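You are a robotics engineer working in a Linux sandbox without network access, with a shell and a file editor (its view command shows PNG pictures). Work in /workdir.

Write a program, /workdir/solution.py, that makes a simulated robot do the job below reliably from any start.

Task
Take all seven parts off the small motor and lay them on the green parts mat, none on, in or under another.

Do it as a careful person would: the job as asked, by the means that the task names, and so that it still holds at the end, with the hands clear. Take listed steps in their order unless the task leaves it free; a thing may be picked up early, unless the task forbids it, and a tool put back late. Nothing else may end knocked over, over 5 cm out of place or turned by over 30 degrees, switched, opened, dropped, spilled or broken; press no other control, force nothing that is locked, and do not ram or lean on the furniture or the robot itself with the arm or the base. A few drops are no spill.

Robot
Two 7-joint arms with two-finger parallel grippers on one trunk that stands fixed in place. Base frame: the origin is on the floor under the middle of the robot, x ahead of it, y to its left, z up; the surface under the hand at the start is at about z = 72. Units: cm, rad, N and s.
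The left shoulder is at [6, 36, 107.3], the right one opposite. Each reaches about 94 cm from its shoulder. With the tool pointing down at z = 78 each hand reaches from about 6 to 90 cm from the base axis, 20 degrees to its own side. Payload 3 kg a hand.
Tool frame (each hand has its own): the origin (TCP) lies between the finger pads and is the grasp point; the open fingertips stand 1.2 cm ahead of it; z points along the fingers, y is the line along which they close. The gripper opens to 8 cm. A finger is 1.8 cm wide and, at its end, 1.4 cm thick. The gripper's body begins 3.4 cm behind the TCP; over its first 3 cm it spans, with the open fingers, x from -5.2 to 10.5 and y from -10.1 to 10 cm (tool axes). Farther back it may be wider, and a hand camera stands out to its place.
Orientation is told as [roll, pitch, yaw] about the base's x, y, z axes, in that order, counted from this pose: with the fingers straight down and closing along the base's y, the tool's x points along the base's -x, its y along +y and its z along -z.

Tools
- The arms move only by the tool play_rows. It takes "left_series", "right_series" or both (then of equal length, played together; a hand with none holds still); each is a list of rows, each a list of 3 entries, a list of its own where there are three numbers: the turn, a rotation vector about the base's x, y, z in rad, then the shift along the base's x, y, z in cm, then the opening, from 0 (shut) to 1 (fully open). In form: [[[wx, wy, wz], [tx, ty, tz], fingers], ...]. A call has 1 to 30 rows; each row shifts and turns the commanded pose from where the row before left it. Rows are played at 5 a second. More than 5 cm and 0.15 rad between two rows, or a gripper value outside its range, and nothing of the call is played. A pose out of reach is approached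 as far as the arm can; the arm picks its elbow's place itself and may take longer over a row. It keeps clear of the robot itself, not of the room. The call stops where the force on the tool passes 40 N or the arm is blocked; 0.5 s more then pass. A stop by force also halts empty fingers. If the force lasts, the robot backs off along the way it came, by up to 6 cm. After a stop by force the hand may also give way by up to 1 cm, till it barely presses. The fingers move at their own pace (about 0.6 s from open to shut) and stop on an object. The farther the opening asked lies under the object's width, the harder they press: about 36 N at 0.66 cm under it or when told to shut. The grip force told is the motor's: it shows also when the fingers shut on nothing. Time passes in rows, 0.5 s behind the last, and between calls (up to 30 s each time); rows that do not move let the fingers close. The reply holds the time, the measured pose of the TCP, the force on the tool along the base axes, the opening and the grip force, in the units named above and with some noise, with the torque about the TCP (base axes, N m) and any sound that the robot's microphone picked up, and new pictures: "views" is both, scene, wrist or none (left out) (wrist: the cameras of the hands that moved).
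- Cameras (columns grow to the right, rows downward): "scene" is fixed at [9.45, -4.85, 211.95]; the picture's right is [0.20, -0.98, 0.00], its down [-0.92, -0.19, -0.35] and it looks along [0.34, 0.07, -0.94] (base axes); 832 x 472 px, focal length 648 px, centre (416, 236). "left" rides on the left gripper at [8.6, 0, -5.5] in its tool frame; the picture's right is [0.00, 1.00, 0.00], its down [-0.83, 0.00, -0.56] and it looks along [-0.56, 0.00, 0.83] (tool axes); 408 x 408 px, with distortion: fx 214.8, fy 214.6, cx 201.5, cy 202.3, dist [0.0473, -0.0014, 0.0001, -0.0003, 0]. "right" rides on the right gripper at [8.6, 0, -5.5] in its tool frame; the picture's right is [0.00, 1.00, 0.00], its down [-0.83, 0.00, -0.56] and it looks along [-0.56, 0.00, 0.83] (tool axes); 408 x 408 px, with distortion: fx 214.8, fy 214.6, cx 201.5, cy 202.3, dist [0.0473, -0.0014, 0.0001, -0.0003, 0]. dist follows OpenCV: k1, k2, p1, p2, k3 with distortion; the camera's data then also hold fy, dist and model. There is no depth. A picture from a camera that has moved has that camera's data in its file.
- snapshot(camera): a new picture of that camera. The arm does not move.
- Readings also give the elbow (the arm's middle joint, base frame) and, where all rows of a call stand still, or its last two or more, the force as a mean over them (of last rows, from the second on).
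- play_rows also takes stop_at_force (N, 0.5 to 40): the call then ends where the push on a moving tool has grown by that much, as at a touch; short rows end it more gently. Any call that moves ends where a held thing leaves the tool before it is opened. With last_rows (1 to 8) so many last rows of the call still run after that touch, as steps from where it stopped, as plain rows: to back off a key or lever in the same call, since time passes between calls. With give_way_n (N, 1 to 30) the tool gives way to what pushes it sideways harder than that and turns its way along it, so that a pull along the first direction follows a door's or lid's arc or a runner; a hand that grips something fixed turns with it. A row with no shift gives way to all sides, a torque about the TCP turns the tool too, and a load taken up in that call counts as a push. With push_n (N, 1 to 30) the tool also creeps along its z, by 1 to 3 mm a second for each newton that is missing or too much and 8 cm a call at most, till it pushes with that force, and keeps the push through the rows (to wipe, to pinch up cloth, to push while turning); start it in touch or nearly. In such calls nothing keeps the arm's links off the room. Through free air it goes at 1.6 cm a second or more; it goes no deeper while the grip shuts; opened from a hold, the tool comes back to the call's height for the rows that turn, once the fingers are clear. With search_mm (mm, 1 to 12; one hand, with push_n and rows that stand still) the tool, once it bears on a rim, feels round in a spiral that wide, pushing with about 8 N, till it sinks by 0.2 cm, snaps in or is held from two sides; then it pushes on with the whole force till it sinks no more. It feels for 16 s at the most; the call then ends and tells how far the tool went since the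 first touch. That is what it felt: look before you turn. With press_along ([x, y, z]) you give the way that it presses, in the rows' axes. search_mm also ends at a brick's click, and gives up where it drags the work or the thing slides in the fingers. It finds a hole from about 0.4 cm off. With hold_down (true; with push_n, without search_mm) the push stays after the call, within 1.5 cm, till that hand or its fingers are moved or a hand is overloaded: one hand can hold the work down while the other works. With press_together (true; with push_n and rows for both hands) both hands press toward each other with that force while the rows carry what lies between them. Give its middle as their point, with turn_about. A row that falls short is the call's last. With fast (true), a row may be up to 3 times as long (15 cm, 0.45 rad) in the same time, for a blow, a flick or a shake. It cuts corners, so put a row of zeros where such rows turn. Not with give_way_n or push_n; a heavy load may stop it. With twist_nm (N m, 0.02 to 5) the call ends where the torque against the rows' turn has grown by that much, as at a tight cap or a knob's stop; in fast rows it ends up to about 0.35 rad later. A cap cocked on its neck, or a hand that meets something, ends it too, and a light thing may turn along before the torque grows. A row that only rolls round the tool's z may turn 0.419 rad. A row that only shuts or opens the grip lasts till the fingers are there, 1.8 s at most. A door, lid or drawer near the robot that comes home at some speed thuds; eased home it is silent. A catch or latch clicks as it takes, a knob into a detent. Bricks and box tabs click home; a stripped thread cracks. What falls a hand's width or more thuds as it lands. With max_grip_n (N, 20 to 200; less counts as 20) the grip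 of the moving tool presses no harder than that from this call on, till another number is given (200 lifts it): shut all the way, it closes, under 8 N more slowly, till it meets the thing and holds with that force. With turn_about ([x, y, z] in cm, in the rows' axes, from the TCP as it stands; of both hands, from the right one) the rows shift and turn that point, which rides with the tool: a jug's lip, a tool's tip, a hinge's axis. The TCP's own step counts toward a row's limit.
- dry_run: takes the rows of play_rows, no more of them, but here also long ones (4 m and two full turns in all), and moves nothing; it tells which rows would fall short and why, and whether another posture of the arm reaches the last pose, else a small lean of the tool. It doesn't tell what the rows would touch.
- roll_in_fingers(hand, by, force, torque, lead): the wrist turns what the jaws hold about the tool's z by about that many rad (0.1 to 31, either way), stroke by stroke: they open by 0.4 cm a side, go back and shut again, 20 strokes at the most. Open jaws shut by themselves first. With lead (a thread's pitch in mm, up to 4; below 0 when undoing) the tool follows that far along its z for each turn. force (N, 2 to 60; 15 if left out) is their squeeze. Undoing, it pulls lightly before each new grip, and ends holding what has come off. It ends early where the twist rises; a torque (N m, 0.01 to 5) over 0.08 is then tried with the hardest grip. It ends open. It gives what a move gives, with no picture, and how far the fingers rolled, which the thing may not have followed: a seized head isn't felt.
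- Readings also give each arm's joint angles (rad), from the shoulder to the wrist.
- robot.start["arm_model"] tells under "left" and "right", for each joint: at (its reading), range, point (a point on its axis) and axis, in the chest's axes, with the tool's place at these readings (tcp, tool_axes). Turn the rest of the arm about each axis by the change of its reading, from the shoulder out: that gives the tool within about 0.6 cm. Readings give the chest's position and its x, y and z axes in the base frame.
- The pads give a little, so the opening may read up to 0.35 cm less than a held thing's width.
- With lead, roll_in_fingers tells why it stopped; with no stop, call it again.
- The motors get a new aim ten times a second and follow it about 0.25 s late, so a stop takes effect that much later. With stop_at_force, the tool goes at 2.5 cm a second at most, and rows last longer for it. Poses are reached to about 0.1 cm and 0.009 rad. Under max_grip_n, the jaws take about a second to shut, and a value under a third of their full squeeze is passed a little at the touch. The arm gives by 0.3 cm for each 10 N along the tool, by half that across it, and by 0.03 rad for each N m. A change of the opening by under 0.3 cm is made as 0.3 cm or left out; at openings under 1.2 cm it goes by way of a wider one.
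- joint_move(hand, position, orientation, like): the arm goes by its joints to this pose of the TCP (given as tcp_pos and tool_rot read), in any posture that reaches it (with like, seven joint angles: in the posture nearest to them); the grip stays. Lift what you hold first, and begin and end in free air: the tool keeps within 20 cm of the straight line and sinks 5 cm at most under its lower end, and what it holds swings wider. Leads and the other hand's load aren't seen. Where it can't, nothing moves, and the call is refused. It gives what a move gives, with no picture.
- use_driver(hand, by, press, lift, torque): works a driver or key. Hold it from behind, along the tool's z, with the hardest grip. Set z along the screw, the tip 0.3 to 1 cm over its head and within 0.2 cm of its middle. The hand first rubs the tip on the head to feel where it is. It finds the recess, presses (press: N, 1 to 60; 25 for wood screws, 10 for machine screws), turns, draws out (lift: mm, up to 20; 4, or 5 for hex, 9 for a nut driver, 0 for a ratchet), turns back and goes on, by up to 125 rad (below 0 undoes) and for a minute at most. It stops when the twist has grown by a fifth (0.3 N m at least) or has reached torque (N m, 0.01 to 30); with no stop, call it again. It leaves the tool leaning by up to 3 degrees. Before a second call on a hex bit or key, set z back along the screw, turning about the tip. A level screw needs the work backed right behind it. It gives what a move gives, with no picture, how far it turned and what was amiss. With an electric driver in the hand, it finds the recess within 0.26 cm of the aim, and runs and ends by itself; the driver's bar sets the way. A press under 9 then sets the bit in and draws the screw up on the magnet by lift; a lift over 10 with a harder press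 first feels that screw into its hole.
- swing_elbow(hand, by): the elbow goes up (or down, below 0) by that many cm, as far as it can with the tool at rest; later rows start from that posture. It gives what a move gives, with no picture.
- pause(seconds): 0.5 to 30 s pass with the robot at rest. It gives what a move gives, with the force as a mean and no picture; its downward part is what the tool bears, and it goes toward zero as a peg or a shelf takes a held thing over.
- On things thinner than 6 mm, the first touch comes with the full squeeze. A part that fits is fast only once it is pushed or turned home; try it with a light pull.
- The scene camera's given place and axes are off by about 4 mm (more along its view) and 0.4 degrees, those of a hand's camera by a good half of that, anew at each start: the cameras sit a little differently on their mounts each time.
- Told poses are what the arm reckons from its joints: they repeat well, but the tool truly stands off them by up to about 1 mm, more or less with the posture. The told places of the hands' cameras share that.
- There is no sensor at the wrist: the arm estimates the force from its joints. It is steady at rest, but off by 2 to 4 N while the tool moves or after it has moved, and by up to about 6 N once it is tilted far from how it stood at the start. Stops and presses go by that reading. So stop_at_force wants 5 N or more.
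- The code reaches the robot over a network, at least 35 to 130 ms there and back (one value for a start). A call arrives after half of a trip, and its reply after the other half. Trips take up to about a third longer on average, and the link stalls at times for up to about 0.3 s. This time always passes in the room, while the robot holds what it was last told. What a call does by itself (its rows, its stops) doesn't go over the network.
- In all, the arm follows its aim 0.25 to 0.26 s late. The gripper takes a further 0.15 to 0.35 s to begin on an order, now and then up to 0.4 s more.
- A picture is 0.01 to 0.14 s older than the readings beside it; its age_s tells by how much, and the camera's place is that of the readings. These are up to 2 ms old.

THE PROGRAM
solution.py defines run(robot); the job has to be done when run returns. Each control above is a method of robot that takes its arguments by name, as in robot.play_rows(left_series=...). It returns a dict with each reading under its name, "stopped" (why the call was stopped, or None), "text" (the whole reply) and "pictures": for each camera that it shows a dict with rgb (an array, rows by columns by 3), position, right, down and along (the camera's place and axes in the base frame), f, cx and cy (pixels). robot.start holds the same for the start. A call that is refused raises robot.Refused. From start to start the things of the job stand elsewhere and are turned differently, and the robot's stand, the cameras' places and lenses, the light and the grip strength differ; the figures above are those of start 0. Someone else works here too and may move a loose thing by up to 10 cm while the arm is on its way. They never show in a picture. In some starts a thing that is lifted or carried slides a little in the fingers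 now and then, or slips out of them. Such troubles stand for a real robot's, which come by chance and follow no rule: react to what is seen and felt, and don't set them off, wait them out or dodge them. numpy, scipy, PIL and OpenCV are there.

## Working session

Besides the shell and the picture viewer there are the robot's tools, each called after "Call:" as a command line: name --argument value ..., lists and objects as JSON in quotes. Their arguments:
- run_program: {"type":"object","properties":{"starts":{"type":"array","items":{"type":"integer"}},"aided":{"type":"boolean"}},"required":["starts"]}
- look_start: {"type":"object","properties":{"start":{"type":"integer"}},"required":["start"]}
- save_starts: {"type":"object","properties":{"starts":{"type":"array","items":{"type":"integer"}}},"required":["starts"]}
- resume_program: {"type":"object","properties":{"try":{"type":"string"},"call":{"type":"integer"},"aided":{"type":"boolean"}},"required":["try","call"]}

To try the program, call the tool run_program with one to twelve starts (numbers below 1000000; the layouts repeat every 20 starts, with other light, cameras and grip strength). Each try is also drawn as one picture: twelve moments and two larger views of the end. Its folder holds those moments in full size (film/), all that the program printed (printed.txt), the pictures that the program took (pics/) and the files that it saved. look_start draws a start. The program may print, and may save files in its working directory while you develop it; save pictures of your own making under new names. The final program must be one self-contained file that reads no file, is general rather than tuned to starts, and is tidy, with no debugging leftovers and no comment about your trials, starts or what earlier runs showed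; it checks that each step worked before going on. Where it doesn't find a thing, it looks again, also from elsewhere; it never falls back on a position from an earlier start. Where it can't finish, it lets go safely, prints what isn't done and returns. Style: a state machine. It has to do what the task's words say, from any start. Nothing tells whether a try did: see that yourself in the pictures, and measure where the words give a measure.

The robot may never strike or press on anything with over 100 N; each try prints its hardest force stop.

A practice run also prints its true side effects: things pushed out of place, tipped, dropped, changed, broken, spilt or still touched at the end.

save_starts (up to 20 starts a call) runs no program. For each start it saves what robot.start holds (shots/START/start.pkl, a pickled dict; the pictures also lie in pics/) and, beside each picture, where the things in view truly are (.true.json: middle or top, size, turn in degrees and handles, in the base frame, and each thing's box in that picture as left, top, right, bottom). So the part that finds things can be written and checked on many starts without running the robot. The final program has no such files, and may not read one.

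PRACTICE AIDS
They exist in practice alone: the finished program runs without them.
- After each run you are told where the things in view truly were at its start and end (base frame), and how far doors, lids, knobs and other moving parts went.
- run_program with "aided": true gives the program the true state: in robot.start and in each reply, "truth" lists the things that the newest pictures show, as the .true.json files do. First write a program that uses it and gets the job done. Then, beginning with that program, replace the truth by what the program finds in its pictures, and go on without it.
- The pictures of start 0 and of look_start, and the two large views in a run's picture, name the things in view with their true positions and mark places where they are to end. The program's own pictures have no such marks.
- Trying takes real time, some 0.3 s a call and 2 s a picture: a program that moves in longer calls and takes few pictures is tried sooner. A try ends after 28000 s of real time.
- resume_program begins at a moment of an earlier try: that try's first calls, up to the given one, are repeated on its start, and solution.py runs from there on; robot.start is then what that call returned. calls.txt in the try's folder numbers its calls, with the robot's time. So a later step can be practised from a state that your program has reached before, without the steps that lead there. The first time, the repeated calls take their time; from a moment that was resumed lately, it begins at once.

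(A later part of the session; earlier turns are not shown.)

```bash
cd /workdir; cat src/c_parts.py src/d_arm.py
```

```text
# ---------------------------------------------------------------- the parts and the mat

A, B, DOWN = np.array([1.0, 0, 0]), np.array([0, 1.0, 0]), -UP


@dataclass(eq=False)
class Grip:
    """A way to hold a part, in the frame of the part's top face."""
    place: tuple
    pointing: np.ndarray
    closing: np.ndarray
    entry: np.ndarray  # the way in which the fingers come in
    opening: float
    width: float
    force: float = 50
    sag: float = 0  # how far the part may swing down when held like this


def leaning(direction, toward, angle):
    return direction * math.cos(angle) + toward * math.sin(angle)


def tube_grips(axis, distance, depth):
    """Grips all round the two 3 cm tubes that stand out of a casting along `axis`."""
    grips = []
    for side, turn, lean in itertools.product((-1, 1), np.arange(24) * PI / 12, (0, 0.35, 0.7, 1.05)):
        across = spin(turn * axis) @ DOWN
        pointing = leaning(across, -side * axis, lean)
        place = side * (distance + 0.35 * math.sin(2 * lean)) * axis + depth * DOWN + 0.4 * across * math.cos(lean)
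        grips.append(Grip(place, pointing, np.cross(across, axis), pointing, 4.4, 3.0, 70, 4))
    return grips


@dataclass(eq=False)
class Part:
    name: str
    kind: str  # what it is taken for on the mat
    slot: tuple  # its favoured x, y and yaw on the mat
    outline: tuple  # two opposite corners of what it covers
    height: float
    seat: float  # the height of its top face on the motor
    faces: list
    grips: list

    def corners(self):
        (a0, b0), (a1, b1) = self.outline
        return list(itertools.product((a0, a1), (b0, b1), (-self.height, 0)))


BOLT = Part('bolt', 'bolt', (1, -12, -0.8), ((-5.2, -0.9), (5.2, 0.9)), 0.6, 0, [BOLT_FACE],
            [Grip((a, 0, 0.5), leaning(DOWN, heading(yaw), lean), heading(yaw + PI / 2), DOWN, 2.2, 0.8, sag=abs(yaw))
             for a in (-1, -3, 1.5, 3.5) for yaw in (0, -0.5, 0.5) for lean in (0, -0.4, 0.4, -0.8, 0.8)])
HOUSING = Part('cam housing', 'casting', (-9.5, -3, 0), ((-4.4, -6.4), (4.4, 6.4)), 3.2, BLOCK_TOP + 7.8, [HOUSING_FACE],
               [Grip((a, 0, -0.9 + abs(lean)), leaning(DOWN, B, lean), A, DOWN, 1.8, 1.0)
                for a in (-4, 4) for lean in (0, -0.5, 0.5)] + tube_grips(B, 5.6, 1.6))
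HEAD = Part('finned head', 'casting', (6, 10.5, 0), ((-7.4, -5.4), (7.4, 5.4)), 4.45, BLOCK_TOP + 4.6,
            [HEAD_FACE, HEAD_UNDERSIDE],
            [Grip((lean / 12, b, 0.3), leaning(DOWN, A, lean), B, DOWN, 2.8, 2.2)
             for b in (-3.45, 3.45) for lean in (-0.6, 0.6)] + tube_grips(A, 6.6, 2.1))
GASKET = Part('gasket', 'gasket', (-7.5, 11.5, 0), ((-7.2, -4.4), (4.4, 4.4)), 0.15, BLOCK_TOP + 0.15, [GASKET_FACE],
              [Grip((-6.4, 0, 0.6), leaning(DOWN, A, lean), B, DOWN, 3.8, 2.6, 20) for lean in (0, -0.5, 0.5)]
              + [Grip((0, b, 0.6), leaning(DOWN, A, lean), B, DOWN, 3.0, 2.1, 20, 1)
                 for b in (-3.35, 3.35) for lean in (0, -0.5, 0.5)]
              + [Grip((3.35, 0, 0.6), leaning(DOWN, B, lean), A, DOWN, 3.0, 2.1, 20, 1) for lean in (0, -0.5, 0.5)])
PARTS = [BOLT] * 4 + [HOUSING, HEAD, GASKET]


@dataclass(eq=False)
class Patch:
    """A covered area of the mat. `kind` is None unless it is one part, wholly on the mat."""
    kind: str
    mask: np.ndarray
    middle: np.ndarray


class Mat:
    """Where the mat lies and what lies on it."""

    SIZE = (33.0, 38.0)
    STEP = 0.2
    RIM = 0.4

    @classmethod
    def find(cls, view):
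        grid = level_grid(vec(view.place, MAT_TOP), 50, cls.STEP)
        green, shown = view.sample('green', grid)
        count, labels, stats, _ = cv2.connectedComponentsWithStats(np.uint8((green > 0.12) & shown))
        for label in range(1, count):
            if stats[label, cv2.CC_STAT_AREA] * cls.STEP ** 2 > 0.4 * np.prod(cls.SIZE):
                middle, size, degrees = cv2.minAreaRect(np.float32(grid[labels == label][:, :2]))
                yaw = math.radians(degrees) + (PI / 2 if size[0] > size[1] else 0)
                if np.allclose(sorted(size), cls.SIZE, atol=1.5):
                    return cls(view, Pose.level(vec(middle, MAT_TOP), wrap(yaw, PI)))
        return None

    def __init__(self, view, pose):
        self.pose = pose
        local = level_grid(np.zeros(3), max(self.SIZE) / 2 + 1, self.STEP)
        self.grid = pose.points(local)
        self.margin = -box(local[..., 0], local[..., 1], self.SIZE[0] / 2, self.SIZE[1] / 2) - self.RIM
        self.green = np.median(view.sample('green', self.grid)[0][self.margin > 0])
        self.copper = view.sample('copper', self.grid)[0] > 0.3
        self.covered = self.margin > 0
        self.patches = []
        self.add(view)

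    def add(self, view):
        """Whatever one view shows to be green is bare."""
        green, shown = view.sample('green', self.grid)
        self.covered &= ~(shown & (green > 0.5 * self.green))
        self.patches = []
        for contour in cv2.findContours(np.uint8(self.covered), cv2.RETR_EXTERNAL, cv2.CHAIN_APPROX_SIMPLE)[0]:
            mask = cv2.drawContours(np.zeros(self.covered.shape, np.uint8), [contour], 0, 1, -1) > 0
            area = mask.sum() * self.STEP ** 2
            width, length = sorted(np.multiply(cv2.minAreaRect(contour)[1], self.STEP))
            kind = None
            if self.margin[mask].min() > self.STEP:
                if area < 14 and width < 2.2 and 8 < length < 11:
                    kind = 'bolt'
                elif 30 < area < 185:
                    kind = 'gasket' if area < 120 and self.copper[mask].mean() > 0.4 else 'casting'
            if area > 2:
                self.patches.append(Patch(kind, mask, self.grid[mask].mean(axis=0)))

    def missing(self):
        """The parts that don't lie by themselves on the mat, in the order in which they come off."""
        kinds = [patch.kind for patch in self.patches]
        return ([BOLT] * (4 - kinds.count('bolt')) + [HOUSING, HEAD][kinds.count('casting'):]
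                + [GASKET][kinds.count('gasket'):])

    def laid_at(self, points):
        """Whether each point is above a part that lies well."""
        laid = sum((np.float32(patch.mask) for patch in self.patches if patch.kind), np.zeros(self.covered.shape))
        cells = self.pose.local(points)[..., :2] / self.STEP + len(laid) // 2
        return map_coordinates(laid, cells.reshape(-1, 2).T, order=0).reshape(cells.shape[:-1]) > 0

    def covered_near(self, point, radius):
        return self.covered[apart(self.grid, point) < radius].any()

    def clear(self, part, pose):
        """Count as bare what the part covers at this pose."""
        corners = pose.points(part.corners())[:, :2]
        centre, size, degrees = cv2.minAreaRect(np.float32(corners))
        local = Pose.level(vec(centre, 0), math.radians(degrees)).local(self.grid)
        self.covered &= box(local[..., 0], local[..., 1], size[0] / 2, size[1] / 2) > 1.5 * (part is not BOLT)

    def spot(self, part, yaw, favoured):
        """Where to lay a part: near the favoured place, with room all round. None if there is no room."""
        room = cv2.distanceTransform(np.uint8((self.margin > 0) & ~self.covered), cv2.DIST_L2, 5) * self.STEP
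        patch = (level_grid(np.zeros(3), 10, self.STEP) @ spin((yaw - self.pose.yaw) * UP))[..., :2]
        shape = ((patch >= part.outline[0]) & (patch <= part.outline[1])).all(axis=-1)
        room = cv2.erode(room, np.uint8(shape), borderValue=0)
        merit = np.minimum(room, 1.6) - 0.03 * apart(self.grid, self.pose.points(vec(favoured, 0)))
        best = np.unravel_index(np.where(room > 0.7, merit, -np.inf).argmax(), room.shape)
        return self.grid[best] if room[best] > 0.7 else None


# ---------------------------------------------------------------- the arms

TOOL_DOWN = np.diag([-1.0, 1.0, -1.0])
CAMERA_IN_TOOL = np.array([8.6, 0.0, -5.5])
FINGERTIP = 1.3
WIDE = 8.0
SAFE_HEIGHT = TABLE + 25
GRIPPER_BODY = np.array(list(itertools.product(np.linspace(-5.2, 10.5, 10), np.linspace(-10, 10, 13), (-3.4, -6.4))))


def tool_axes(angles):
    return Rotation.from_euler('xyz', angles).as_matrix() @ TOOL_DOWN


def facing(yaw, pitch=0.0):
    return np.array([0.0, pitch, yaw])


class Path:
    """Rows for one arm, built leg by leg from where it stands."""

    def __init__(self, arm):
        self.arm, self.rows = arm, []
        self.place, self.angles = arm.place, arm.angles

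    def add(self, turn, shift):
        self.rows.append([turn.tolist(), shift.tolist(), self.arm.opening / WIDE])
        return self

    def to(self, place, angles=None, step=4.0, turn=0.145):
        angles = self.angles if angles is None else angles
        shift = place - self.place
        count = math.ceil(max(1, np.linalg.norm(shift) / step, np.abs(angles - self.angles).sum() / turn))
        axes = [tool_axes(between) for between in np.linspace(self.angles, angles, count + 1)]
        for before, after in zip(axes, axes[1:]):
            self.add(Rotation.from_matrix(after @ before.T).as_rotvec(), shift / count)
        self.place, self.angles = place, angles
        return self

    def rise(self, height, step=4.0):
        return self.to(self.place + height * UP, step=step)

    def roll(self, yaw):
        """Turn the upright tool about its own axis."""
        turn = yaw - self.angles[2]
        count = math.ceil(max(1, abs(turn) / 0.41))
        for _ in range(count):
            self.add(turn / count * UP, np.zeros(3))
        self.angles = self.angles + turn * UP
        return self

    def fingers(self, opening):
        self.arm.opening = opening
        return self.add(np.zeros(3), np.zeros(3))

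    def attempt(self, **options):
        """Play the rows; tell why they were stopped, or None."""
        for first in range(0, len(self.rows), 30):
            series = {self.arm.side + '_series': self.rows[first:first + 30]}
            reply = self.arm.robot.play_rows(**series, **options)
            self.arm.read(reply)
            if reply['stopped']:
                return reply['stopped']
        return None

    def play(self, **options):
        """Play rows that have to arrive."""
        stopped = self.attempt(**options)
        if stopped or np.linalg.norm(self.arm.place - self.place) > 1.0:
            raise Trouble(stopped or 'the hand fell short')


class Arm:
    def __init__(self, robot, side):
        self.robot, self.side = robot, side
        self.sign = 1 if side == 'left' else -1
        self.shoulder = np.array([6.0, 36.0 * self.sign, 107.3])
        self.camera_offset = np.zeros(3)
        self.opening = WIDE
        self.read(robot.start)

    def read(self, reply):
        """Take in the readings; the yaw is counted on with the wrist's winding."""
        self.place = np.array(reply[self.side + '_tcp_pos'], float)
        self.joints = np.array(reply[self.side + '_joint angles'], float)
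        self.width = reply[self.side + '_gripper_width']
        roll, pitch, yaw = reply[self.side + '_tool_rot']
        wound = self.bearing(self.place) + self.sign * (self.joints[6] + self.joints[4] * math.cos(self.joints[5]))
        self.angles = np.array([roll, pitch, wound + wrap(yaw - wound)])

    def bearing(self, place):
        return math.atan2(place[1] - self.shoulder[1], place[0] - self.shoulder[0])

    def easy_yaw(self, place):
        """The yaw at which the wrist is in the middle of its range."""
        return self.bearing(place) - self.sign * PI / 4

    def path(self):
        return Path(self)

    def straighten(self):
        """In free air: bring the elbow back over the line from the shoulder to the hand."""
        if abs(self.joints[2]) > 0.35:
            bearing = self.bearing(self.place)
            like = self.joints.copy()
            like[[0, 2, 4, 6]] = -self.sign * bearing, 0, 0, self.sign * (self.angles[2] - bearing)
            with contextlib.suppress(self.robot.Refused):
                self.read(self.robot.joint_move(hand=self.side, position=self.place.tolist(),
                                                orientation=wrap(self.angles).tolist(), like=like.tolist()))

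    def reaches(self, *poses):
        """Whether the hand can go from where it is through these places and angles."""
        path = self.path()
        for place, angles in poses:
            if abs(angles[2] - self.easy_yaw(place)) > 2.7:
                return False
            path.to(place, angles, step=20, turn=0.8)
        return 'fall short' not in self.robot.dry_run(**{self.side + '_series': path.rows[:30]})['text']

    def travel(self, place, angles, opening=WIDE):
        """Take the empty hand somewhere, passing above everything on the table."""
        path = self.path()
        if apart(place, path.place) > 1 and path.place[2] < SAFE_HEIGHT:
            path.to(vec(path.place, SAFE_HEIGHT))
        path.fingers(opening)
        above = vec(place, max(place[2], min(path.place[2], SAFE_HEIGHT)))
        if abs(angles[2] - path.angles[2]) > 0.5:
            path.to(above, facing(path.angles[2])).roll(angles[2])
        path.to(above, angles).play()
        self.straighten()
        if np.linalg.norm(self.place - place) > 0.5 or np.abs(self.angles - angles).max() > 0.05:
            self.path().to(place, angles).play()

    def feel(self, place, slack, step=0.3):
        """Move toward a place till a touch; tell whether the hand came within `slack` of it."""
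        for force in (7, 12):
            self.path().to(place, step=step).attempt(stop_at_force=force)
            if np.linalg.norm(self.place - place) < slack:
                return True
        return False

    def park(self):
        self.travel(self.shoulder + [42, 0, 38], facing(0))

    def view(self):
        return View(self.robot.snapshot(camera=self.side)['pictures'][self.side], self.camera_offset)

    def look_down(self, xy, height):
        """A wide view from straight above, or from as near to there as the arm reaches."""
        angles = facing(-self.sign * PI, 0.36)
        xy = self.shoulder[:2] + unit(xy[:2] - self.shoulder[:2]) * min(apart(xy, self.shoulder), 78)
        self.travel(vec(xy, height) - tool_axes(angles) @ CAMERA_IN_TOOL, angles)
        return self.view()

    def look_round(self, place, count):
        """Views from all sides of what lies under the hand, so that the camera's own errors cancel."""
        yaws = self.easy_yaw(place) - PI + (np.arange(count) + 0.5) * 2 * PI / count
        views = []
        for yaw in yaws if self.angles[2] < yaws.mean() else yaws[::-1]:
            self.travel(place, facing(yaw))
            views.append(self.view())
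        return views
```

```bash
cd /workdir; cat src/e_job.py
```

```text
# ---------------------------------------------------------------- the job

SCAN_PLACES = np.array([(52, 5), (52, 25), (52, -12), (66, 8), (38, 8)])
SEARCH_OFFSETS = sorted(itertools.product((0, -16, 16), (0, -16, 16, -32, 32)), key=np.linalg.norm)
STROKE = math.radians(240)
RISE_PER_STROKE = 0.083
BOLT_LENGTH = 8.9  # from where the fingers hold it to its tip
TRIES_PER_PART = 8


@dataclass
class Plan:
    """How to take a part and where to lay it."""
    grip: Grip
    place: np.ndarray
    angles: np.ndarray
    hang: float  # how far the part reaches below the hand
    spot: np.ndarray
    turn: float


class Job:
    """The state machine: each state is a method that returns the next state."""

    def __init__(self, robot):
        self.robot = robot
        self.left, self.right = Arm(robot, 'left'), Arm(robot, 'right')
        self.arm = self.left
        self.motor = self.mat = None
        self.missing = PARTS
        self.part = BOLT
        self.target = self.plan = None
        self.lost_at, self.dropped = None, False
        self.missed = []  # where on the part the fingers have missed
        self.put_off = 0  # stray bolts that are left till last
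        self.fewest, self.tries = len(PARTS), 0

    def run(self):
        state = self.prepare
        while state:
            try:
                state = state()
            except (Trouble, self.robot.Refused) as trouble:
                print(f'Trouble with the {self.part.name}: {trouble}')
                state = None if state == self.back_off else self.back_off
        if self.missing:
            print('Not done. Not lying by itself on the mat:', ', '.join(part.name for part in self.missing))
        else:
            print('All seven parts lie apart on the mat.')

    # ------------------------------------------------------------ finding the work

    def prepare(self):
        self.right.park()
        return self.find_work

    def find_work(self):
        """Look over the table from one place after another till the motor and the mat are found."""
        for xy in SCAN_PLACES:
            view = self.arm.look_down(xy, TABLE + 50)
            self.mat = self.mat or Mat.find(view)
            self.motor = self.motor or BOLTED_FACE.match(view, vec(view.place, HOUSING.seat), 28)
            if self.motor and self.mat:
                return self.check_mat
        raise Trouble('the motor or the mat was not found')

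    def check_mat(self):
        """See what lies on the mat, and choose the next part by that."""
        self.use_arm_for(self.motor.place)
        self.mat = Mat.find(self.arm.look_down(self.mat.pose.points([0, 7, 0]), MAT_TOP + 44))
        if not self.mat:
            raise Trouble('the mat is not where it was')
        for doubtful in [patch for patch in self.mat.patches if not patch.kind][:2]:
            for side in (A, B, -A, -B):
                if any(not patch.kind for patch in self.mat.patches):
                    self.mat.add(self.arm.look_down(doubtful.middle + 8 * side, MAT_TOP + 40))
        self.missing = self.mat.missing()
        self.tries += 1
        if len(self.missing) < self.fewest:
            self.fewest, self.tries, self.lost_at, self.missed = len(self.missing), 0, None, []
        if not self.missing or self.tries > TRIES_PER_PART:
            return None
        self.put_off = min(self.put_off, self.missing.count(BOLT)) % len(self.missing)
        last, self.part = self.part, self.missing[self.put_off]
        dropped, self.dropped = self.dropped, False
        if dropped and self.lost_at is not None and PARTS.index(self.part) < PARTS.index(last):
            return self.move_aside(last, self.lost_at)
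        if self.part is not last:
            self.lost_at, self.missed = None, []
        return self.find_bolt if self.part is BOLT else self.find_part

    def move_aside(self, part, near):
        """Lay once more a part that is on the mat but in the way."""
        patches = [patch for patch in self.mat.patches if patch.kind in (None, part.kind)]
        if patches:
            patch = min(patches, key=lambda patch: apart(patch.middle, near))
            patch.kind, near = None, patch.middle
        self.part, self.lost_at = part, near
        return self.find_stray

    # ------------------------------------------------------------ the bolts

    def find_bolt(self):
        """Measure the motor and see which bolts it still has."""
        if HOUSING not in self.missing:
            return self.find_stray
        views, poses = self.measure([BOLTED_FACE, HOUSING_FACE], HOUSING.seat)
        if not poses:
            return self.find_stray
        self.motor = self.between(poses, PI, HOUSING.seat)
        self.arm.camera_offset += np.mean([(self.motor.place - pose.place) @ view.axes
                                           for view, pose in zip(views, poses)], axis=0)
        bolts = [hole for hole in self.motor.points(HOLES) if has_bolt(views, poses, hole - self.motor.place)]
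        if len(bolts) < self.missing.count(BOLT) - self.put_off:
            return self.find_stray
        self.target = bolts[0]
        return self.unscrew

    def unscrew(self):
        """Turn the bolt's head stroke by stroke, till it follows a light pull."""
        arm, head = self.arm, self.target + 1.5 * UP
        flats = self.motor.yaw + PI / 3 * round((arm.easy_yaw(head) - STROKE / 2 - self.motor.yaw) / (PI / 3))
        arm.travel(head + 2.5 * UP, facing(flats), 2.6)
        for stroke in range(18):
            seat = head + RISE_PER_STROKE * min(stroke, 9) * UP
            if np.linalg.norm(arm.place - seat) > 0.2 and not arm.feel(seat, 0.4, step=0.5):
                raise Trouble('something is in the way of the fingers')
            start = arm.place
            stopped = arm.path().fingers(0).roll(flats + STROKE).rise(0.45).fingers(0).attempt(max_grip_n=50)
            back = arm.path()
            if not stopped:
                if arm.width < 1.0:
                    raise Trouble('the fingers missed it')
                if arm.place[2] - start[2] > 0.3:
                    return self.draw_bolt
                back.rise(RISE_PER_STROKE - 0.45)
            back.fingers(2.6).roll(flats).attempt()
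        raise Trouble('it does not come free')

    def draw_bolt(self):
        """Take the loose bolt by its flange and draw it out of the motor."""
        arm = self.arm
        arm.path().to(self.target + 2.35 * UP).fingers(2.9).roll(-PI).play()
        arm.path().to(self.target + 1.55 * UP, facing(-PI), step=0.4).fingers(0).play()
        if not 1.1 < arm.width < 1.9:
            raise Trouble('the fingers missed it')
        arm.path().rise(1.5, step=0.5).play(stop_at_force=22)
        arm.path().rise(9.5, step=2.5).play()
        return self.lay_bolt

    def lay_bolt(self):
        """Set the bolt's tip on the mat and let the bolt swivel flat between the fingers."""
        arm, pitch = self.arm, 0.7
        yaw = arm.bearing(self.mat.pose.points(vec(self.slot(), 0)))
        spot = self.mat.spot(BOLT, yaw, self.slot())
        if spot is None:
            raise Trouble('there is no room for it on the mat')
        tip = spot + 4.7 * heading(yaw) + 0.7 * UP
        arc = [tip + BOLT_LENGTH * leaning(-heading(yaw), UP, slope) for slope in np.linspace(PI / 2 - pitch, 0.12, 9)]
        beside = self.motor.place + 14 * unit(vec(spot - self.motor.place, 0))
        path = arm.path().to(vec(beside, arm.place[2] - 1))
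        path.to(arc[0] + 2.5 * UP, facing(yaw - PI, pitch)).to(arc[0], step=1.3)
        for point in arc[1:]:
            path.to(point)
        path.play()
        arm.feel(vec(arc[-1], MAT_TOP + 1.1), 0.8, step=0.25)
        arm.path().fingers(2.8).rise(4).play()
        self.lost_at = spot
        return self.check_mat

    # ------------------------------------------------------------ the loose parts

    def find_part(self):
        """Measure the part where it sits on the motor."""
        face = self.part.faces[0]
        poses = None if self.lost_at is not None else self.measure([face], self.part.seat)[1]
        if not poses:
            return self.find_stray
        self.target = self.between(poses, face.period, self.part.seat)
        return self.plan_move

    def find_stray(self):
        """Seek a part that is neither on the motor nor well on the mat, first where it was last."""
        doubtful = [patch.middle for patch in self.mat.patches if not patch.kind]
        last = next(place for place in (self.lost_at, *doubtful, self.motor.place) if place is not None)
        for offset in SEARCH_OFFSETS:
            place = vec(last[:2] + offset, BLOCK_TOP + 0.5)
            if apart(place, self.motor.place) > 24 and apart(place, self.mat.pose.place) > 27:
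                continue
            self.use_arm_for(place)
            pose = self.recognise(self.arm.look_round(vec(place, SAFE_HEIGHT + 5), 4), place, 10, GOOD_MATCH - 0.1)
            if pose:
                self.use_arm_for(pose.place)
                views = self.arm.look_round(vec(pose.place, max(pose.place[2] + 10, self.motor_top() + 4)), 4)
                self.target = self.recognise(views, pose.place, 6, GOOD_MATCH)
                if self.target:
                    self.lost_at = self.target.place
                    self.mat.clear(self.part, self.target)
                    return self.plan_move
        return self.put_off_or_fail('it was not found')

    def plan_move(self):
        """Choose a grip that has room and is in reach, and a spot on the mat to go with it."""
        part, pose, slot = self.part, self.target, self.slot()
        straight = wrap(self.mat.pose.yaw + slot[2] - pose.yaw, PI)
        spots = [(turn, self.mat.spot(part, pose.yaw + turn, slot))
                 for turn in wrap(straight + np.array([0, PI, PI / 2, -PI / 2]))]
        spots = [(turn, spot) for turn, spot in spots if spot is not None]
        laid = [patch for patch in self.mat.patches if patch.kind]
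        if laid and not spots:
            patch = min(laid, key=lambda patch: apart(patch.middle, self.mat.pose.points(vec(slot, 0))))
            return self.move_aside(next(other for other in PARTS if other.kind == patch.kind), patch.middle)
        for grip, place, angles in self.possible_grips()[:12]:
            hang = max(place[2] - pose.points(part.corners())[:, 2].min(), FINGERTIP)
            if self.arm.reaches((vec(place, SAFE_HEIGHT), angles), (place, angles)):
                for turn, spot in spots:
                    goal = spot + spin(turn * UP) @ vec(place - pose.place, hang)
                    if self.arm.reaches((place + 6 * UP, angles), (goal, angles + turn * UP)):
                        self.plan = Plan(grip, place, angles, hang, spot, turn)
                        return self.grasp
        return self.put_off_or_fail('the hand cannot get at it')

    def grasp(self):
        arm, plan, grip = self.arm, self.plan, self.plan.grip
        self.lost_at = self.target.place
        self.missed.append(np.array(grip.place))
        arm.travel(plan.place - 3.5 * self.target.axes @ grip.entry, plan.angles, grip.opening)
        if not arm.feel(plan.place, 1.0):
            raise Trouble('something is in the way of the fingers')
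        arm.path().fingers(0).play(max_grip_n=grip.force)
        if abs(arm.width - grip.width) > 0.55:
            raise Trouble('the fingers missed it')
        self.missed.pop()
        return self.lay_part

    def lay_part(self):
        """Carry the part to its spot, as low as the things on the way allow, and set it down."""
        arm, plan, start = self.arm, self.plan, self.target.place
        offset = vec(arm.place - start, 0)
        hang = plan.hang + arm.place[2] - plan.place[2] + plan.grip.sag
        shares = np.linspace(0, 1, math.ceil(apart(plan.spot, start) / 3) + 2)
        line = start + np.outer(shares, plan.spot - start)
        from_motor = apart(line, self.motor.place)
        over_motor = from_motor.min() < max(7, from_motor[0] - 0.3)
        floors = [self.motor_top() + 0.5 if over_motor and distance < 17 else
                  MAT_TOP + 4.5 * self.mat.covered_near(point, 7) for point, distance in zip(line, from_motor)]
        heights = np.maximum.accumulate(floors[::-1])[::-1] + hang + 2
        outward = unit(vec(start - self.motor.place, 0)) * (7 < from_motor[0] < 15)
        path = arm.path().to(arm.place + 2.5 * UP + outward, step=1.4)
        if path.place[2] < heights[0]:
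            path.to(vec(path.place, heights[0]))
        for share, point, height in list(zip(shares, line, heights))[1:]:
            turn = share * plan.turn * UP
            path.to(vec(point + outward * (1 - share) + spin(turn) @ offset, max(height, path.place[2] - 3)),
                    plan.angles + turn, step=4.5)
        path.to(vec(path.place, MAT_TOP + hang + 1.5), step=3).play()
        self.set_down()
        self.lost_at = plan.spot
        return self.check_mat

    def back_off(self):
        """After trouble: set down what is still held, let go, rise, and look afresh."""
        arm = self.arm
        if arm.opening == 0:
            self.lost_at, self.dropped = arm.place, True
            if arm.width > 0.4:
                self.set_down()
        arm.path().to(vec(arm.place, max(arm.place[2], SAFE_HEIGHT)), step=2).attempt()
        if self.mat and self.motor:
            return self.check_mat
        self.tries += 3
        return self.find_work if self.tries <= TRIES_PER_PART else None

    # ------------------------------------------------------------ helpers of the states

    def use_arm_for(self, place):
        arm = self.left if apart(place, self.left.shoulder) < 74 else self.right
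        if arm is not self.arm:
            self.arm.park()
            self.arm = arm

    def slot(self):
        """The part's favoured place; the bolts lie side by side."""
        further = 2.85 * (4 - self.missing.count(BOLT)) * (self.part is BOLT)
        return np.add(self.part.slot, (further, further, 0))

    def motor_top(self):
        """The height of the motor without the part in hand."""
        top = max([BLOCK_TOP] + [part.seat for part in self.missing if part is not self.part])
        return top + 1.9 * (top == HOUSING.seat)

    def put_off_or_fail(self, why):
        if self.part is not BOLT or self.missing[-1] is BOLT:
            self.tries += 2
            raise Trouble(why)
        self.put_off, self.lost_at = self.put_off + 1, None
        return self.check_mat

    def measure(self, faces, height):
        """Two close views of the motor, and the pose of one of these faces in each, or None."""
        near = vec(self.motor.place, height)
        views = self.arm.look_round(near + 10 * UP, 2)
        for face in faces:
            poses = [face.match(view, near, 4.2) for view in views]
            if all(poses) and apart(poses[0].place, poses[1].place) < 1.5:
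                return views, poses
        return views, None

    @staticmethod
    def between(poses, period, height):
        yaw = poses[0].yaw + wrap(poses[1].yaw - poses[0].yaw, period) / 2
        return Pose.level(vec((poses[0].place + poses[1].place) / 2, height), wrap(yaw, period))

    def recognise(self, views, middle, reach, least_score):
        """The part's pose near `middle`, however it lies, or None."""
        def allowed(points):
            under = points[..., 2] - self.part.height
            in_motor = (np.abs(self.motor.local(points)[..., :2]).max(axis=-1) < 6) & (under < top - 1.5)
            return (under > TABLE - 3) & ~in_motor & ~(self.mat.laid_at(points) & (under < MAT_TOP + 1))

        top = min(self.motor_top(), HOUSING.seat)
        score, pose, face = max(((*face.sweep(views, middle, reach, allowed), face) for face in self.part.faces),
                                key=lambda found: found[0])
        if score < least_score:
            return None
        return head_from_underside(views, pose) if face is HEAD_UNDERSIDE else pose

    def possible_grips(self):
        """The grips for which the hand has room, with the tool's place and angles, the best first."""
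        pose, options = self.target, []
        for grip, flip in itertools.product(self.part.grips, (1, -1)):
            closing = flip * grip.closing
            tool = Pose(pose.points(grip.place),
                        pose.axes @ np.array([np.cross(closing, grip.pointing), closing, grip.pointing]).T)
            lean = math.acos(np.clip(-tool.axes[2, 2], -1, 1))
            if lean < 1.0 and self.has_room(grip, tool):
                angles = Rotation.from_matrix(tool.axes @ TOOL_DOWN).as_euler('xyz')
                easy = self.arm.easy_yaw(tool.place)
                angles[2] = easy + wrap(angles[2] - easy)
                cost = (0.3 * apart(tool.points([0, 0, -20]), self.arm.shoulder) + abs(angles[2] - easy)
                        + 10 * lean + 10 * abs(angles[0]) - 2 * tool.axes[2, 0] + 3 * grip.sag
                        + 0.5 * np.linalg.norm(grip.place) - 0.5 * tool.place[2]
                        + 8 * sum(np.linalg.norm(miss - grip.place) < 1.5 for miss in self.missed))
                options.append((cost, grip, tool.place, angles))
        return [option[1:] for option in sorted(options, key=lambda option: option[0])]

    def has_room(self, grip, tool):
        """Whether the gripper stays off the table, the motor, the laid parts and the part itself."""
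        body = tool.points(GRIPPER_BODY)
        spread = grip.opening / 2 + np.array([0, 1.5])
        fingers = tool.points(list(itertools.product((-0.9, 0.9), np.r_[spread, -spread], (FINGERTIP, -1, -3))))
        in_motor = self.motor.local(np.vstack([body, fingers + 1.5 * UP]))
        half = np.where(in_motor[:, 2] + self.motor.place[2] > BLOCK_TOP, (7.4 if self.motor_top() > HEAD.seat - 1 else 5.6), 5.8)
        if ((abs(in_motor[:, 0]) < half) & (abs(in_motor[:, 1]) < 6)
                & (in_motor[:, 2] + self.motor.place[2] < self.motor_top() + 0.3)).any():
            return False
        if (body[:, 2] < MAT_TOP + np.where(self.mat.laid_at(body), 4.3, 1.5)).any():
            return False
        before = -3.5 * self.target.axes @ grip.entry
        swept = np.vstack([body] + [np.vstack([body, fingers]) + before + rise * UP for rise in (1, 3, 5, 8)])
        local, corners = self.target.local(swept), np.array(self.part.corners())
        return not ((local > corners.min(axis=0)) & (local < corners.max(axis=0))).all(axis=-1).any()

    def set_down(self):
        """Lower what is held till it rests, let go and rise."""
        arm = self.arm
        arm.path().to(vec(arm.place, MAT_TOP + FINGERTIP - 0.4), step=0.3).attempt(stop_at_force=9)
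        arm.path().fingers(min(arm.width + 0.9, WIDE)).play()
        arm.path().rise(4, step=2).play()


def run(robot):
    Job(robot).run()
```

```bash
cd /workdir; for f in dev/build.sh dev/mk.sh dev/drops.py dev/proxy.py dev/hooks.py dev/brief.sh dev/viz.py dev/mont.py; do echo "=== $f"; cat $f; done; ls dev runs
```

```text
=== dev/build.sh
#!/bin/bash
cd /workdir
if [ "$1" = final ]; then cat src/?_*.py > solution.py; else cat src/?_*.py dev/proxy.py dev/hooks.py $1 > solution.py; fi
python -m py_compile solution.py && wc -l solution.py
=== dev/mk.sh
#!/bin/bash
# mk.sh bolts housings heads gaskets seed
cd /workdir; (echo "NB,NH,NE,NG,SEED=$1,$2,$3,$4,$5"; cat dev/drops.py) > /tmp/drops_cfg.py; dev/build.sh /tmp/drops_cfg.py
=== dev/drops.py
# deliberate releases, to practise the recovery
import random as _rnd
DROPS={'bolt':NB,'cam housing':NH,'finned head':NE,'gasket':NG}
_case={'n':0,'open':False}
def _truth(J):
    k={'bolt':'bolt','cam housing':'housing','finned head':'head','gasket':'gasket'}[J.part.name]
    return [(np.round(np.array(o['centre'])-vec(J.motor.place,0),1).tolist(),o['yaw'],o.get('tilt')) for o in J.robot.truth.get(k,[])]
def _drop(J,hang):
    a=J.arm; DROPS[J.part.name]-=1
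    if _case['open']: log('CASE-END ok tries',J.tries)
    far=_rnd.random()<.2
    d=_rnd.uniform(14,45) if far else _rnd.uniform(3,13); dx=_rnd.uniform(-1,1)*(.4*d)
    if a is J.right: d=max(d,20); 
    if a is J.left: d=min(d,32) if J.part is not BOLT else d
    off=vec(a.place-J.target.place,0) if isinstance(J.target,Pose) else np.zeros(3)
    z=(J.motor_top()+2.5 if d<20 else MAT_TOP+_rnd.uniform(3,7))+hang; top=max(J.motor_top()+2.5+hang,a.place[2])
    goal=vec(J.motor.place+[dx,-d,0]+off,z); w=a.width
    if apart(goal,a.shoulder)>76: goal=vec(a.shoulder+unit(vec(goal-a.shoulder,0))*76,z)
    a.path().to(vec(a.place,top),step=2.5).to(vec(goal+[0,6,0],top)).to(goal+[0,6,0]).attempt()
    p=a.path().to(goal+[0,3,0]); a.opening=min(8,w+1.3); p.to(goal+[0,-3,0],step=3).fingers(a.opening).attempt()
    a.path().rise(3).attempt(); a.opening=0; a.width=0.; a.place=a.place-[0,0,0]
    _case['n']+=1; _case['open']=True; _case['show']=True; J.tries=0; J.missed=[]; J.fewest=len(J.missing)
    log(f"CASE {_case['n']} {J.part.name} released at d={d:.0f} dx={dx:.0f}")
    raise Trouble('released')
_lp,_lb,_cm,_pm=Job.lay_part,Job.lay_bolt,Job.check_mat,Job.plan_move
def _lay_part(J):
    if DROPS[J.part.name]>0: _drop(J,J.plan.hang+J.plan.grip.sag/2)
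    return _lp(J)
def _lay_bolt(J):
    if DROPS['bolt']>0: _drop(J,9.2)
    return _lb(J)
def _check(J):
    last,n,at=J.part,len(J.missing),J.lost_at
    r=_cm(J)
    if _case.pop('show',0): p=J.part; J.part=last; log('CASE-TRUE',_truth(J)); J.part=p
    if _case['open'] and len(J.missing)<n:
        log('CASE-END on mat'); _case['open']=False
        if DROPS[last.name]>0 and last is not BOLT: J.missing=[last]+J.missing; return J.move_aside(last,at)
    return r
def _plan(J):
    log('    FOUND',J.part.name,_P(Pose(J.target.points([0,0,-J.part.height/2])-vec(J.motor.place,0),J.target.axes)),'TRUE',_truth(J)); return _pm(J)
Job.lay_part,Job.lay_bolt,Job.check_mat,Job.plan_move=_lay_part,_lay_bolt,_check,_plan
_run=run
def run(robot):
    _rnd.seed(SEED+int(1000*np.sum(robot.start.get('left_tcp_pos',[0]))))
    _run(robot)
=== dev/proxy.py


# ================= development only
import time as _time, traceback as _tb
_LOG=open('log.txt','w',buffering=1)
def log(*a): print(*a,file=_LOG)
np.set_printoptions(precision=2,suppress=True,linewidth=200)
_SHORT={'black head bolt':'bolt','short cam housing':'housing','finned head':'head','copper head gasket':'gasket'}
class Proxy:
    def __init__(s,robot):
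        s.r=robot; s.Refused=robot.Refused; s.n=0; s.truth={}; s.shown={}; s.last={}
        s.start=dict(robot.start)
        if 'left_tcp_pos' not in s.start: s.start.update(robot.pause(seconds=.5))
        s.note(s.start,quiet=False)
    def note(s,r,quiet=False):
        t=r.get('truth')
        if not t: return
        t=t['things'] if isinstance(t,dict) else t
        new={}
        for o in t: new.setdefault(_SHORT.get(o['name'],o['name']),[]).append(o)
        s.truth.update(new)
        for k,os in new.items():
            for o in os:
                c=np.array(o.get('centre',o.get('top')),float); key=np.r_[c,(o.get('tilt') or 0)/10]
                if not any(np.linalg.norm(key-e)<.3 for e in s.shown.setdefault(k,[])):
                    s.shown[k].append(key); log('      TRUE',k,c,'yaw',o.get('yaw'),'tilt',o.get('tilt'))
    def __getattr__(s,name):
        def call(**k):
            try: r=getattr(s.r,name)(**k)
            except s.Refused as e: log('   REFUSED',name,str(e)[:200]); raise
            s.n+=1; s.last.update(r)
            side='right' if 'right_series' in k or k.get('hand')=='right' else 'left'
            if name=='snapshot': log(f'  [{s.n}] snap',k['camera'])
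            elif name!='dry_run':
                L=s.last; rows=len(k.get(side+'_series',[]))
                snd=' '.join(l for l in r['text'].split('\n') if l.startswith('sound'))
                log(f"  [{s.n}] t={L['time_s']:.1f} {side[0]} {name[:5]}{rows} p={np.array(L[side+'_tcp_pos'])} a={np.array(L[side+'_tool_rot'])} w={L[side+'_gripper_width']} F={np.round(L[side+'_ft_force'],0)} q367={np.array(L[side+'_joint angles'])[[2,5,6]]} {snd}"+(f" STOP={r['stopped'][:100]}" if r.get('stopped') else ''))
            s.note(r); return r
        return call
def _trace(cls,name,show=None):
    raw=cls.__dict__[name]; f=raw.__func__ if isinstance(raw,(staticmethod,classmethod)) else raw
    def g(*a,**k):
        if show is None: log('==',name, getattr(getattr(a[0],'part',None),'name',''))
        t=_time.process_time()
        try: r=f(*a,**k)
        except Trouble as e:
            if show is None: log('   TROUBLE',e)
            raise
        if show: log('   ',name,show(a,r),f'{_time.process_time()-t:.1f}s')
        return r
    g.__name__=name
    setattr(cls,name,type(raw)(g) if isinstance(raw,(staticmethod,classmethod)) else g)
def _P(p): return 'None' if p is None else f'{p.place} yaw {math.degrees(p.yaw):.1f} tilt {math.degrees(p.tilt):.0f}'
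=== dev/hooks.py
Pose.tilt=property(lambda s: math.acos(np.clip(s.axes[2,2],-1,1)))
for _n in 'prepare find_work check_mat move_aside find_bolt unscrew draw_bolt lay_bolt find_part find_stray plan_move grasp lay_part back_off put_off_or_fail'.split(): _trace(Job,_n)
_trace(Face,'match',lambda a,r:f'{a[0].score(a[1],r) if r else 0:.2f} {_P(r)}')
_trace(Face,'sweep',lambda a,r:f'{a[0].draw.__name__} {r[0]:.2f} {_P(r[1])} '+(str(np.array([a[0].score(v,r[1]) for v in a[1]])) if r[1] else ''))
_trace(Mat,'missing',lambda a,r:_P(a[0].pose)+' '+str([(p.kind,p.middle[:2].round(1).tolist(),round(p.mask.sum()*.04)) for p in a[0].patches]))
_trace(Job,'possible_grips',lambda a,r:f'{len(r)}')
_g=Job.grasp
def _grasp(s):
    p=s.plan; log('    PLAN',np.array(p.grip.place),'w',p.grip.width,'place',p.place,'angles',p.angles,f'hang {p.hang:.1f} spot',p.spot,f'turn {p.turn:.2f}'); return _g(s)
Job.grasp=_grasp
def run(robot):
    try: Job(Proxy(robot)).run()
    except Exception: log(_tb.format_exc()); raise
=== dev/brief.sh
#!/bin/bash
grep -v "^  \[.*\] \(snap\|t=\)\|TRUE [a-z]" $1 | grep -v "== \(check_mat\|plan_move\|grasp\|back_off\|find_part\)\|    match" | sed "s/('bolt', [^)]*), //g" | cut -c1-${2:-190}
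=== dev/viz.py
import json, numpy as np, cv2
from PIL import Image
def load(path):
    path=path.replace('.png','')
    d=json.load(open(path+'.json'))
    p={k:(np.array(v,float) if isinstance(v,list) else v) for k,v in d.items()}
    p['rgb']=np.array(Image.open(path+'.png').convert('RGB')); return p
def project(pic,P):
    P=np.asarray(P,float); d=P-pic['position']
    z=d@pic['along']; z=np.where(z>1e-3,z,1e-3)
    x=d@pic['right']/z; y=d@pic['down']/z
    if 'dist' in pic:
        k1,k2,p1,p2,k3=pic['dist']; r2=np.minimum(x*x+y*y,4); s=1+k1*r2+k2*r2**2+k3*r2**3
        x,y=x*s+2*p1*x*y+p2*(r2+2*x*x),y*s+p1*(r2+2*y*y)+2*p2*x*y
    return np.stack([pic['f']*x+pic['cx'],pic.get('fy',pic['f'])*y+pic['cy']],-1)
def plane(pic,o,u,v,half,res=50,grid=1,gain=1.0):
    # picture of plane through o: right=u, up=v
    if np.isscalar(half): half=(half,half)
    nx,ny=int(2*half[0]*res),int(2*half[1]*res)
    a,b=np.meshgrid((np.arange(nx)+.5)/res-half[0],half[1]-(np.arange(ny)+.5)/res)
    P=np.array(o,float)+a[...,None]*np.array(u,float)+b[...,None]*np.array(v,float)
    uv=project(pic,P).astype(np.float32)
    im=cv2.remap(pic['rgb'],uv[...,0],uv[...,1],cv2.INTER_CUBIC)
    im=np.clip(255*(im/255.)**(1/gain),0,255).astype(np.uint8)
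    if grid:
        ov=im.copy()
        for k in range(-int(half[0]),int(half[0])+1,grid):
            x=int((k+half[0])*res); cv2.line(ov,(x,0),(x,ny),(0,255,255) if k else (255,255,0),1)
        for k in range(-int(half[1]),int(half[1])+1,grid):
            y=int((half[1]-k)*res); cv2.line(ov,(0,y),(nx,y),(0,255,255) if k else (255,255,0),1)
        im=cv2.addWeighted(im,.7,ov,.3,0)
        for k in range(-int(half[0]),int(half[0])+1,grid):
            cv2.putText(im,str(k),(int((k+half[0])*res)+2,12),0,.4,(255,255,0),1)
        for k in range(-int(half[1]),int(half[1])+1,grid):
            cv2.putText(im,str(k),(2,int((half[1]-k)*res)-2),0,.4,(255,255,0),1)
    return im
def top(pic,c,half,**k): return plane(pic,c,[0,-1,0],[1,0,0],half,**k)
def save(ims,cols,path='/tmp/a.png'):
    h=max(i.shape[0] for i in ims); w=max(i.shape[1] for i in ims)
    W=np.zeros((h*((len(ims)+cols-1)//cols),w*cols,3),np.uint8)
    for k,i in enumerate(ims): W[(k//cols)*h:(k//cols)*h+i.shape[0],(k%cols)*w:(k%cols)*w+i.shape[1]]=i
    Image.fromarray(W).save(path)
=== dev/mont.py
import sys
from PIL import Image, ImageDraw
# usage: mont.py out cols scale files...
out,cols,sc=sys.argv[1],int(sys.argv[2]),float(sys.argv[3]); fs=sys.argv[4:]
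ims=[Image.open(f).convert('RGB') for f in fs]
w=int(max(i.width for i in ims)*sc); h=int(max(i.height for i in ims)*sc)
W=Image.new('RGB',(w*cols,h*((len(ims)+cols-1)//cols)))
for k,(i,f) in enumerate(zip(ims,fs)):
    i=i.resize((int(i.width*sc),int(i.height*sc)),Image.LANCZOS)
    ImageDraw.Draw(i).text((3,3),'/'.join(f.split('/')[-3::2]),fill=(255,255,0))
    W.paste(i,((k%cols)*w,(k//cols)*h))
W.save(out)
dev:
brief.sh
build.sh
drops.py
e1.py
e10.py
e11.py
e12.py
e13.py
e14.py
e15.py
e16.py
e17.py
e2.py
e3.py
e4.py
e5.py
e6.py
e7.py
e8.py
e9.py
hooks.py
hs.py
last.sh
lg.sh
lib0.py
lib1.py
lib2.py
mk.sh
mont.py
proxy.py
t1.py
t2.py
t3.py
viz.py
x1.py

runs:
002_start0
003_start0
004_start0
005_start0
005_start1
005_start2
006_start2
007_start2
008_start2
008_start8
009_start2
009_start8
010_start8
011_start8
012_start8
013_start8
014_start8
015_start8
016_start2
016_start8
016_start9
017_start8
018_start8
019_start8
020_start20
020_start21
020_start22
020_start23
020_start24
020_start25
020_start26
020_start27
020_start28
020_start29
020_start30
020_start31
021_start25
022_start22
023_start20
```

```bash
cd /workdir; dev/build.sh; ls runs/023_start20 runs/023_start20/film; tail -5 runs/023_start20/calls.txt; dev/brief.sh runs/023_start20/log.txt | tail -40
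```

```text
1038 solution.py
runs/023_start20:
calls.txt
film
film.png
log.txt
pics
printed.txt
solution.py

runs/023_start20/film:
00_0s.png
01_29s.png
02_74s.png
03_102s.png
04_133s.png
05_196s.png
06_247s.png
07_353s.png
08_439s.png
09_544s.png
10_770s.png
11_857s.png
361 841.2 s joint_move
362 841.3 s snapshot
363 854.0 s play_rows
364 857.2 s play_rows
365 857.3 s snapshot
CASE-END on mat
    FOUND finned head [-0.19 -0.22 82.38] yaw 0.4 tilt 0 TRUE [([-0.3, -0.2, 82.4], -90.0, 0)]
    possible_grips 32 0.0s
    PLAN [0.05 3.45 0.3 ] w 2.2 place [58.72 20.57 84.9 ] angles [ 0.    0.6  -3.14] hang 4.8 spot [63.02 -5.01 72.4 ] turn -0.01
CASE 3 finned head released at d=10 dx=1
    missing [ 56.96 -15.34  72.4 ] yaw 0.0 tilt 0 [('casting', [47.0, -11.9], 107)] 0.0s
CASE-TRUE [([1.0, -10.3, 77.6], -89.0, 50)]
== find_stray finned head
    sweep draw_head 0.85 [60.06  5.43 78.21] yaw 1.4 tilt 51 [0.84 0.   0.   0.85] 14.8s
    sweep draw_head_underside 0.00 None  8.9s
    sweep draw_head 0.88 [60.    5.45 78.68] yaw 1.4 tilt 50 [0.89 0.   0.   0.88] 7.0s
    sweep draw_head_underside 0.50 [58.58  5.65 78.61] yaw 55.5 tilt 40 [0.48 0.3  0.   0.53] 4.0s
    FOUND finned head [  1.07 -10.18  77.25] yaw 1.4 tilt 50 TRUE [([1.0, -10.3, 77.6], -89.0, 50)]
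    possible_grips 0 0.0s
== put_off_or_fail finned head
   TROUBLE the hand cannot get at it
   TROUBLE the hand cannot get at it
    missing [ 56.92 -15.46  72.4 ] yaw 0.0 tilt 0 [('casting', [47.0, -12.0], 106)] 0.0s
== find_stray finned head
    sweep draw_head 0.86 [60.05  5.45 78.24] yaw 1.4 tilt 50 [0.86 0.   0.7  0.86] 14.5s
    sweep draw_head_underside 0.00 None  8.8s
    sweep draw_head 0.89 [60.    5.46 78.67] yaw 1.5 tilt 49 [0.89 0.   0.   0.89] 6.8s
    sweep draw_head_underside 0.51 [58.59  5.62 78.7 ] yaw 54.3 tilt 40 [0.47 0.27 0.   0.55] 3.9s
    FOUND finned head [  1.07 -10.18  77.22] yaw 1.5 tilt 49 TRUE [([1.0, -10.3, 77.6], -89.0, 50)]
    possible_grips 0 0.0s
== put_off_or_fail finned head
   TROUBLE the hand cannot get at it
   TROUBLE the hand cannot get at it
    missing [ 56.93 -15.27  72.4 ] yaw 0.0 tilt 0 [('casting', [47.0, -11.9], 106)] 0.0s
== find_stray finned head
    sweep draw_head 0.86 [60.07  5.48 78.25] yaw 1.4 tilt 51 [0.86 0.   0.7  0.86] 14.9s
    sweep draw_head_underside 0.00 None  9.1s
    sweep draw_head 0.88 [60.01  5.46 78.7 ] yaw 1.5 tilt 50 [0.89 0.   0.   0.88] 7.0s
    sweep draw_head_underside 0.50 [58.62  5.66 78.65] yaw 55.6 tilt 40 [0.48 0.29 0.   0.52] 4.0s
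    FOUND finned head [  1.08 -10.18  77.27] yaw 1.5 tilt 50 TRUE [([1.0, -10.3, 77.6], -89.0, 50)]
    possible_grips 0 0.0s
== put_off_or_fail finned head
   TROUBLE the hand cannot get at it
   TROUBLE the hand cannot get at it
    missing [ 56.97 -15.38  72.4 ] yaw 0.0 tilt 0 [('casting', [47.0, -11.9], 107)] 0.0s
```

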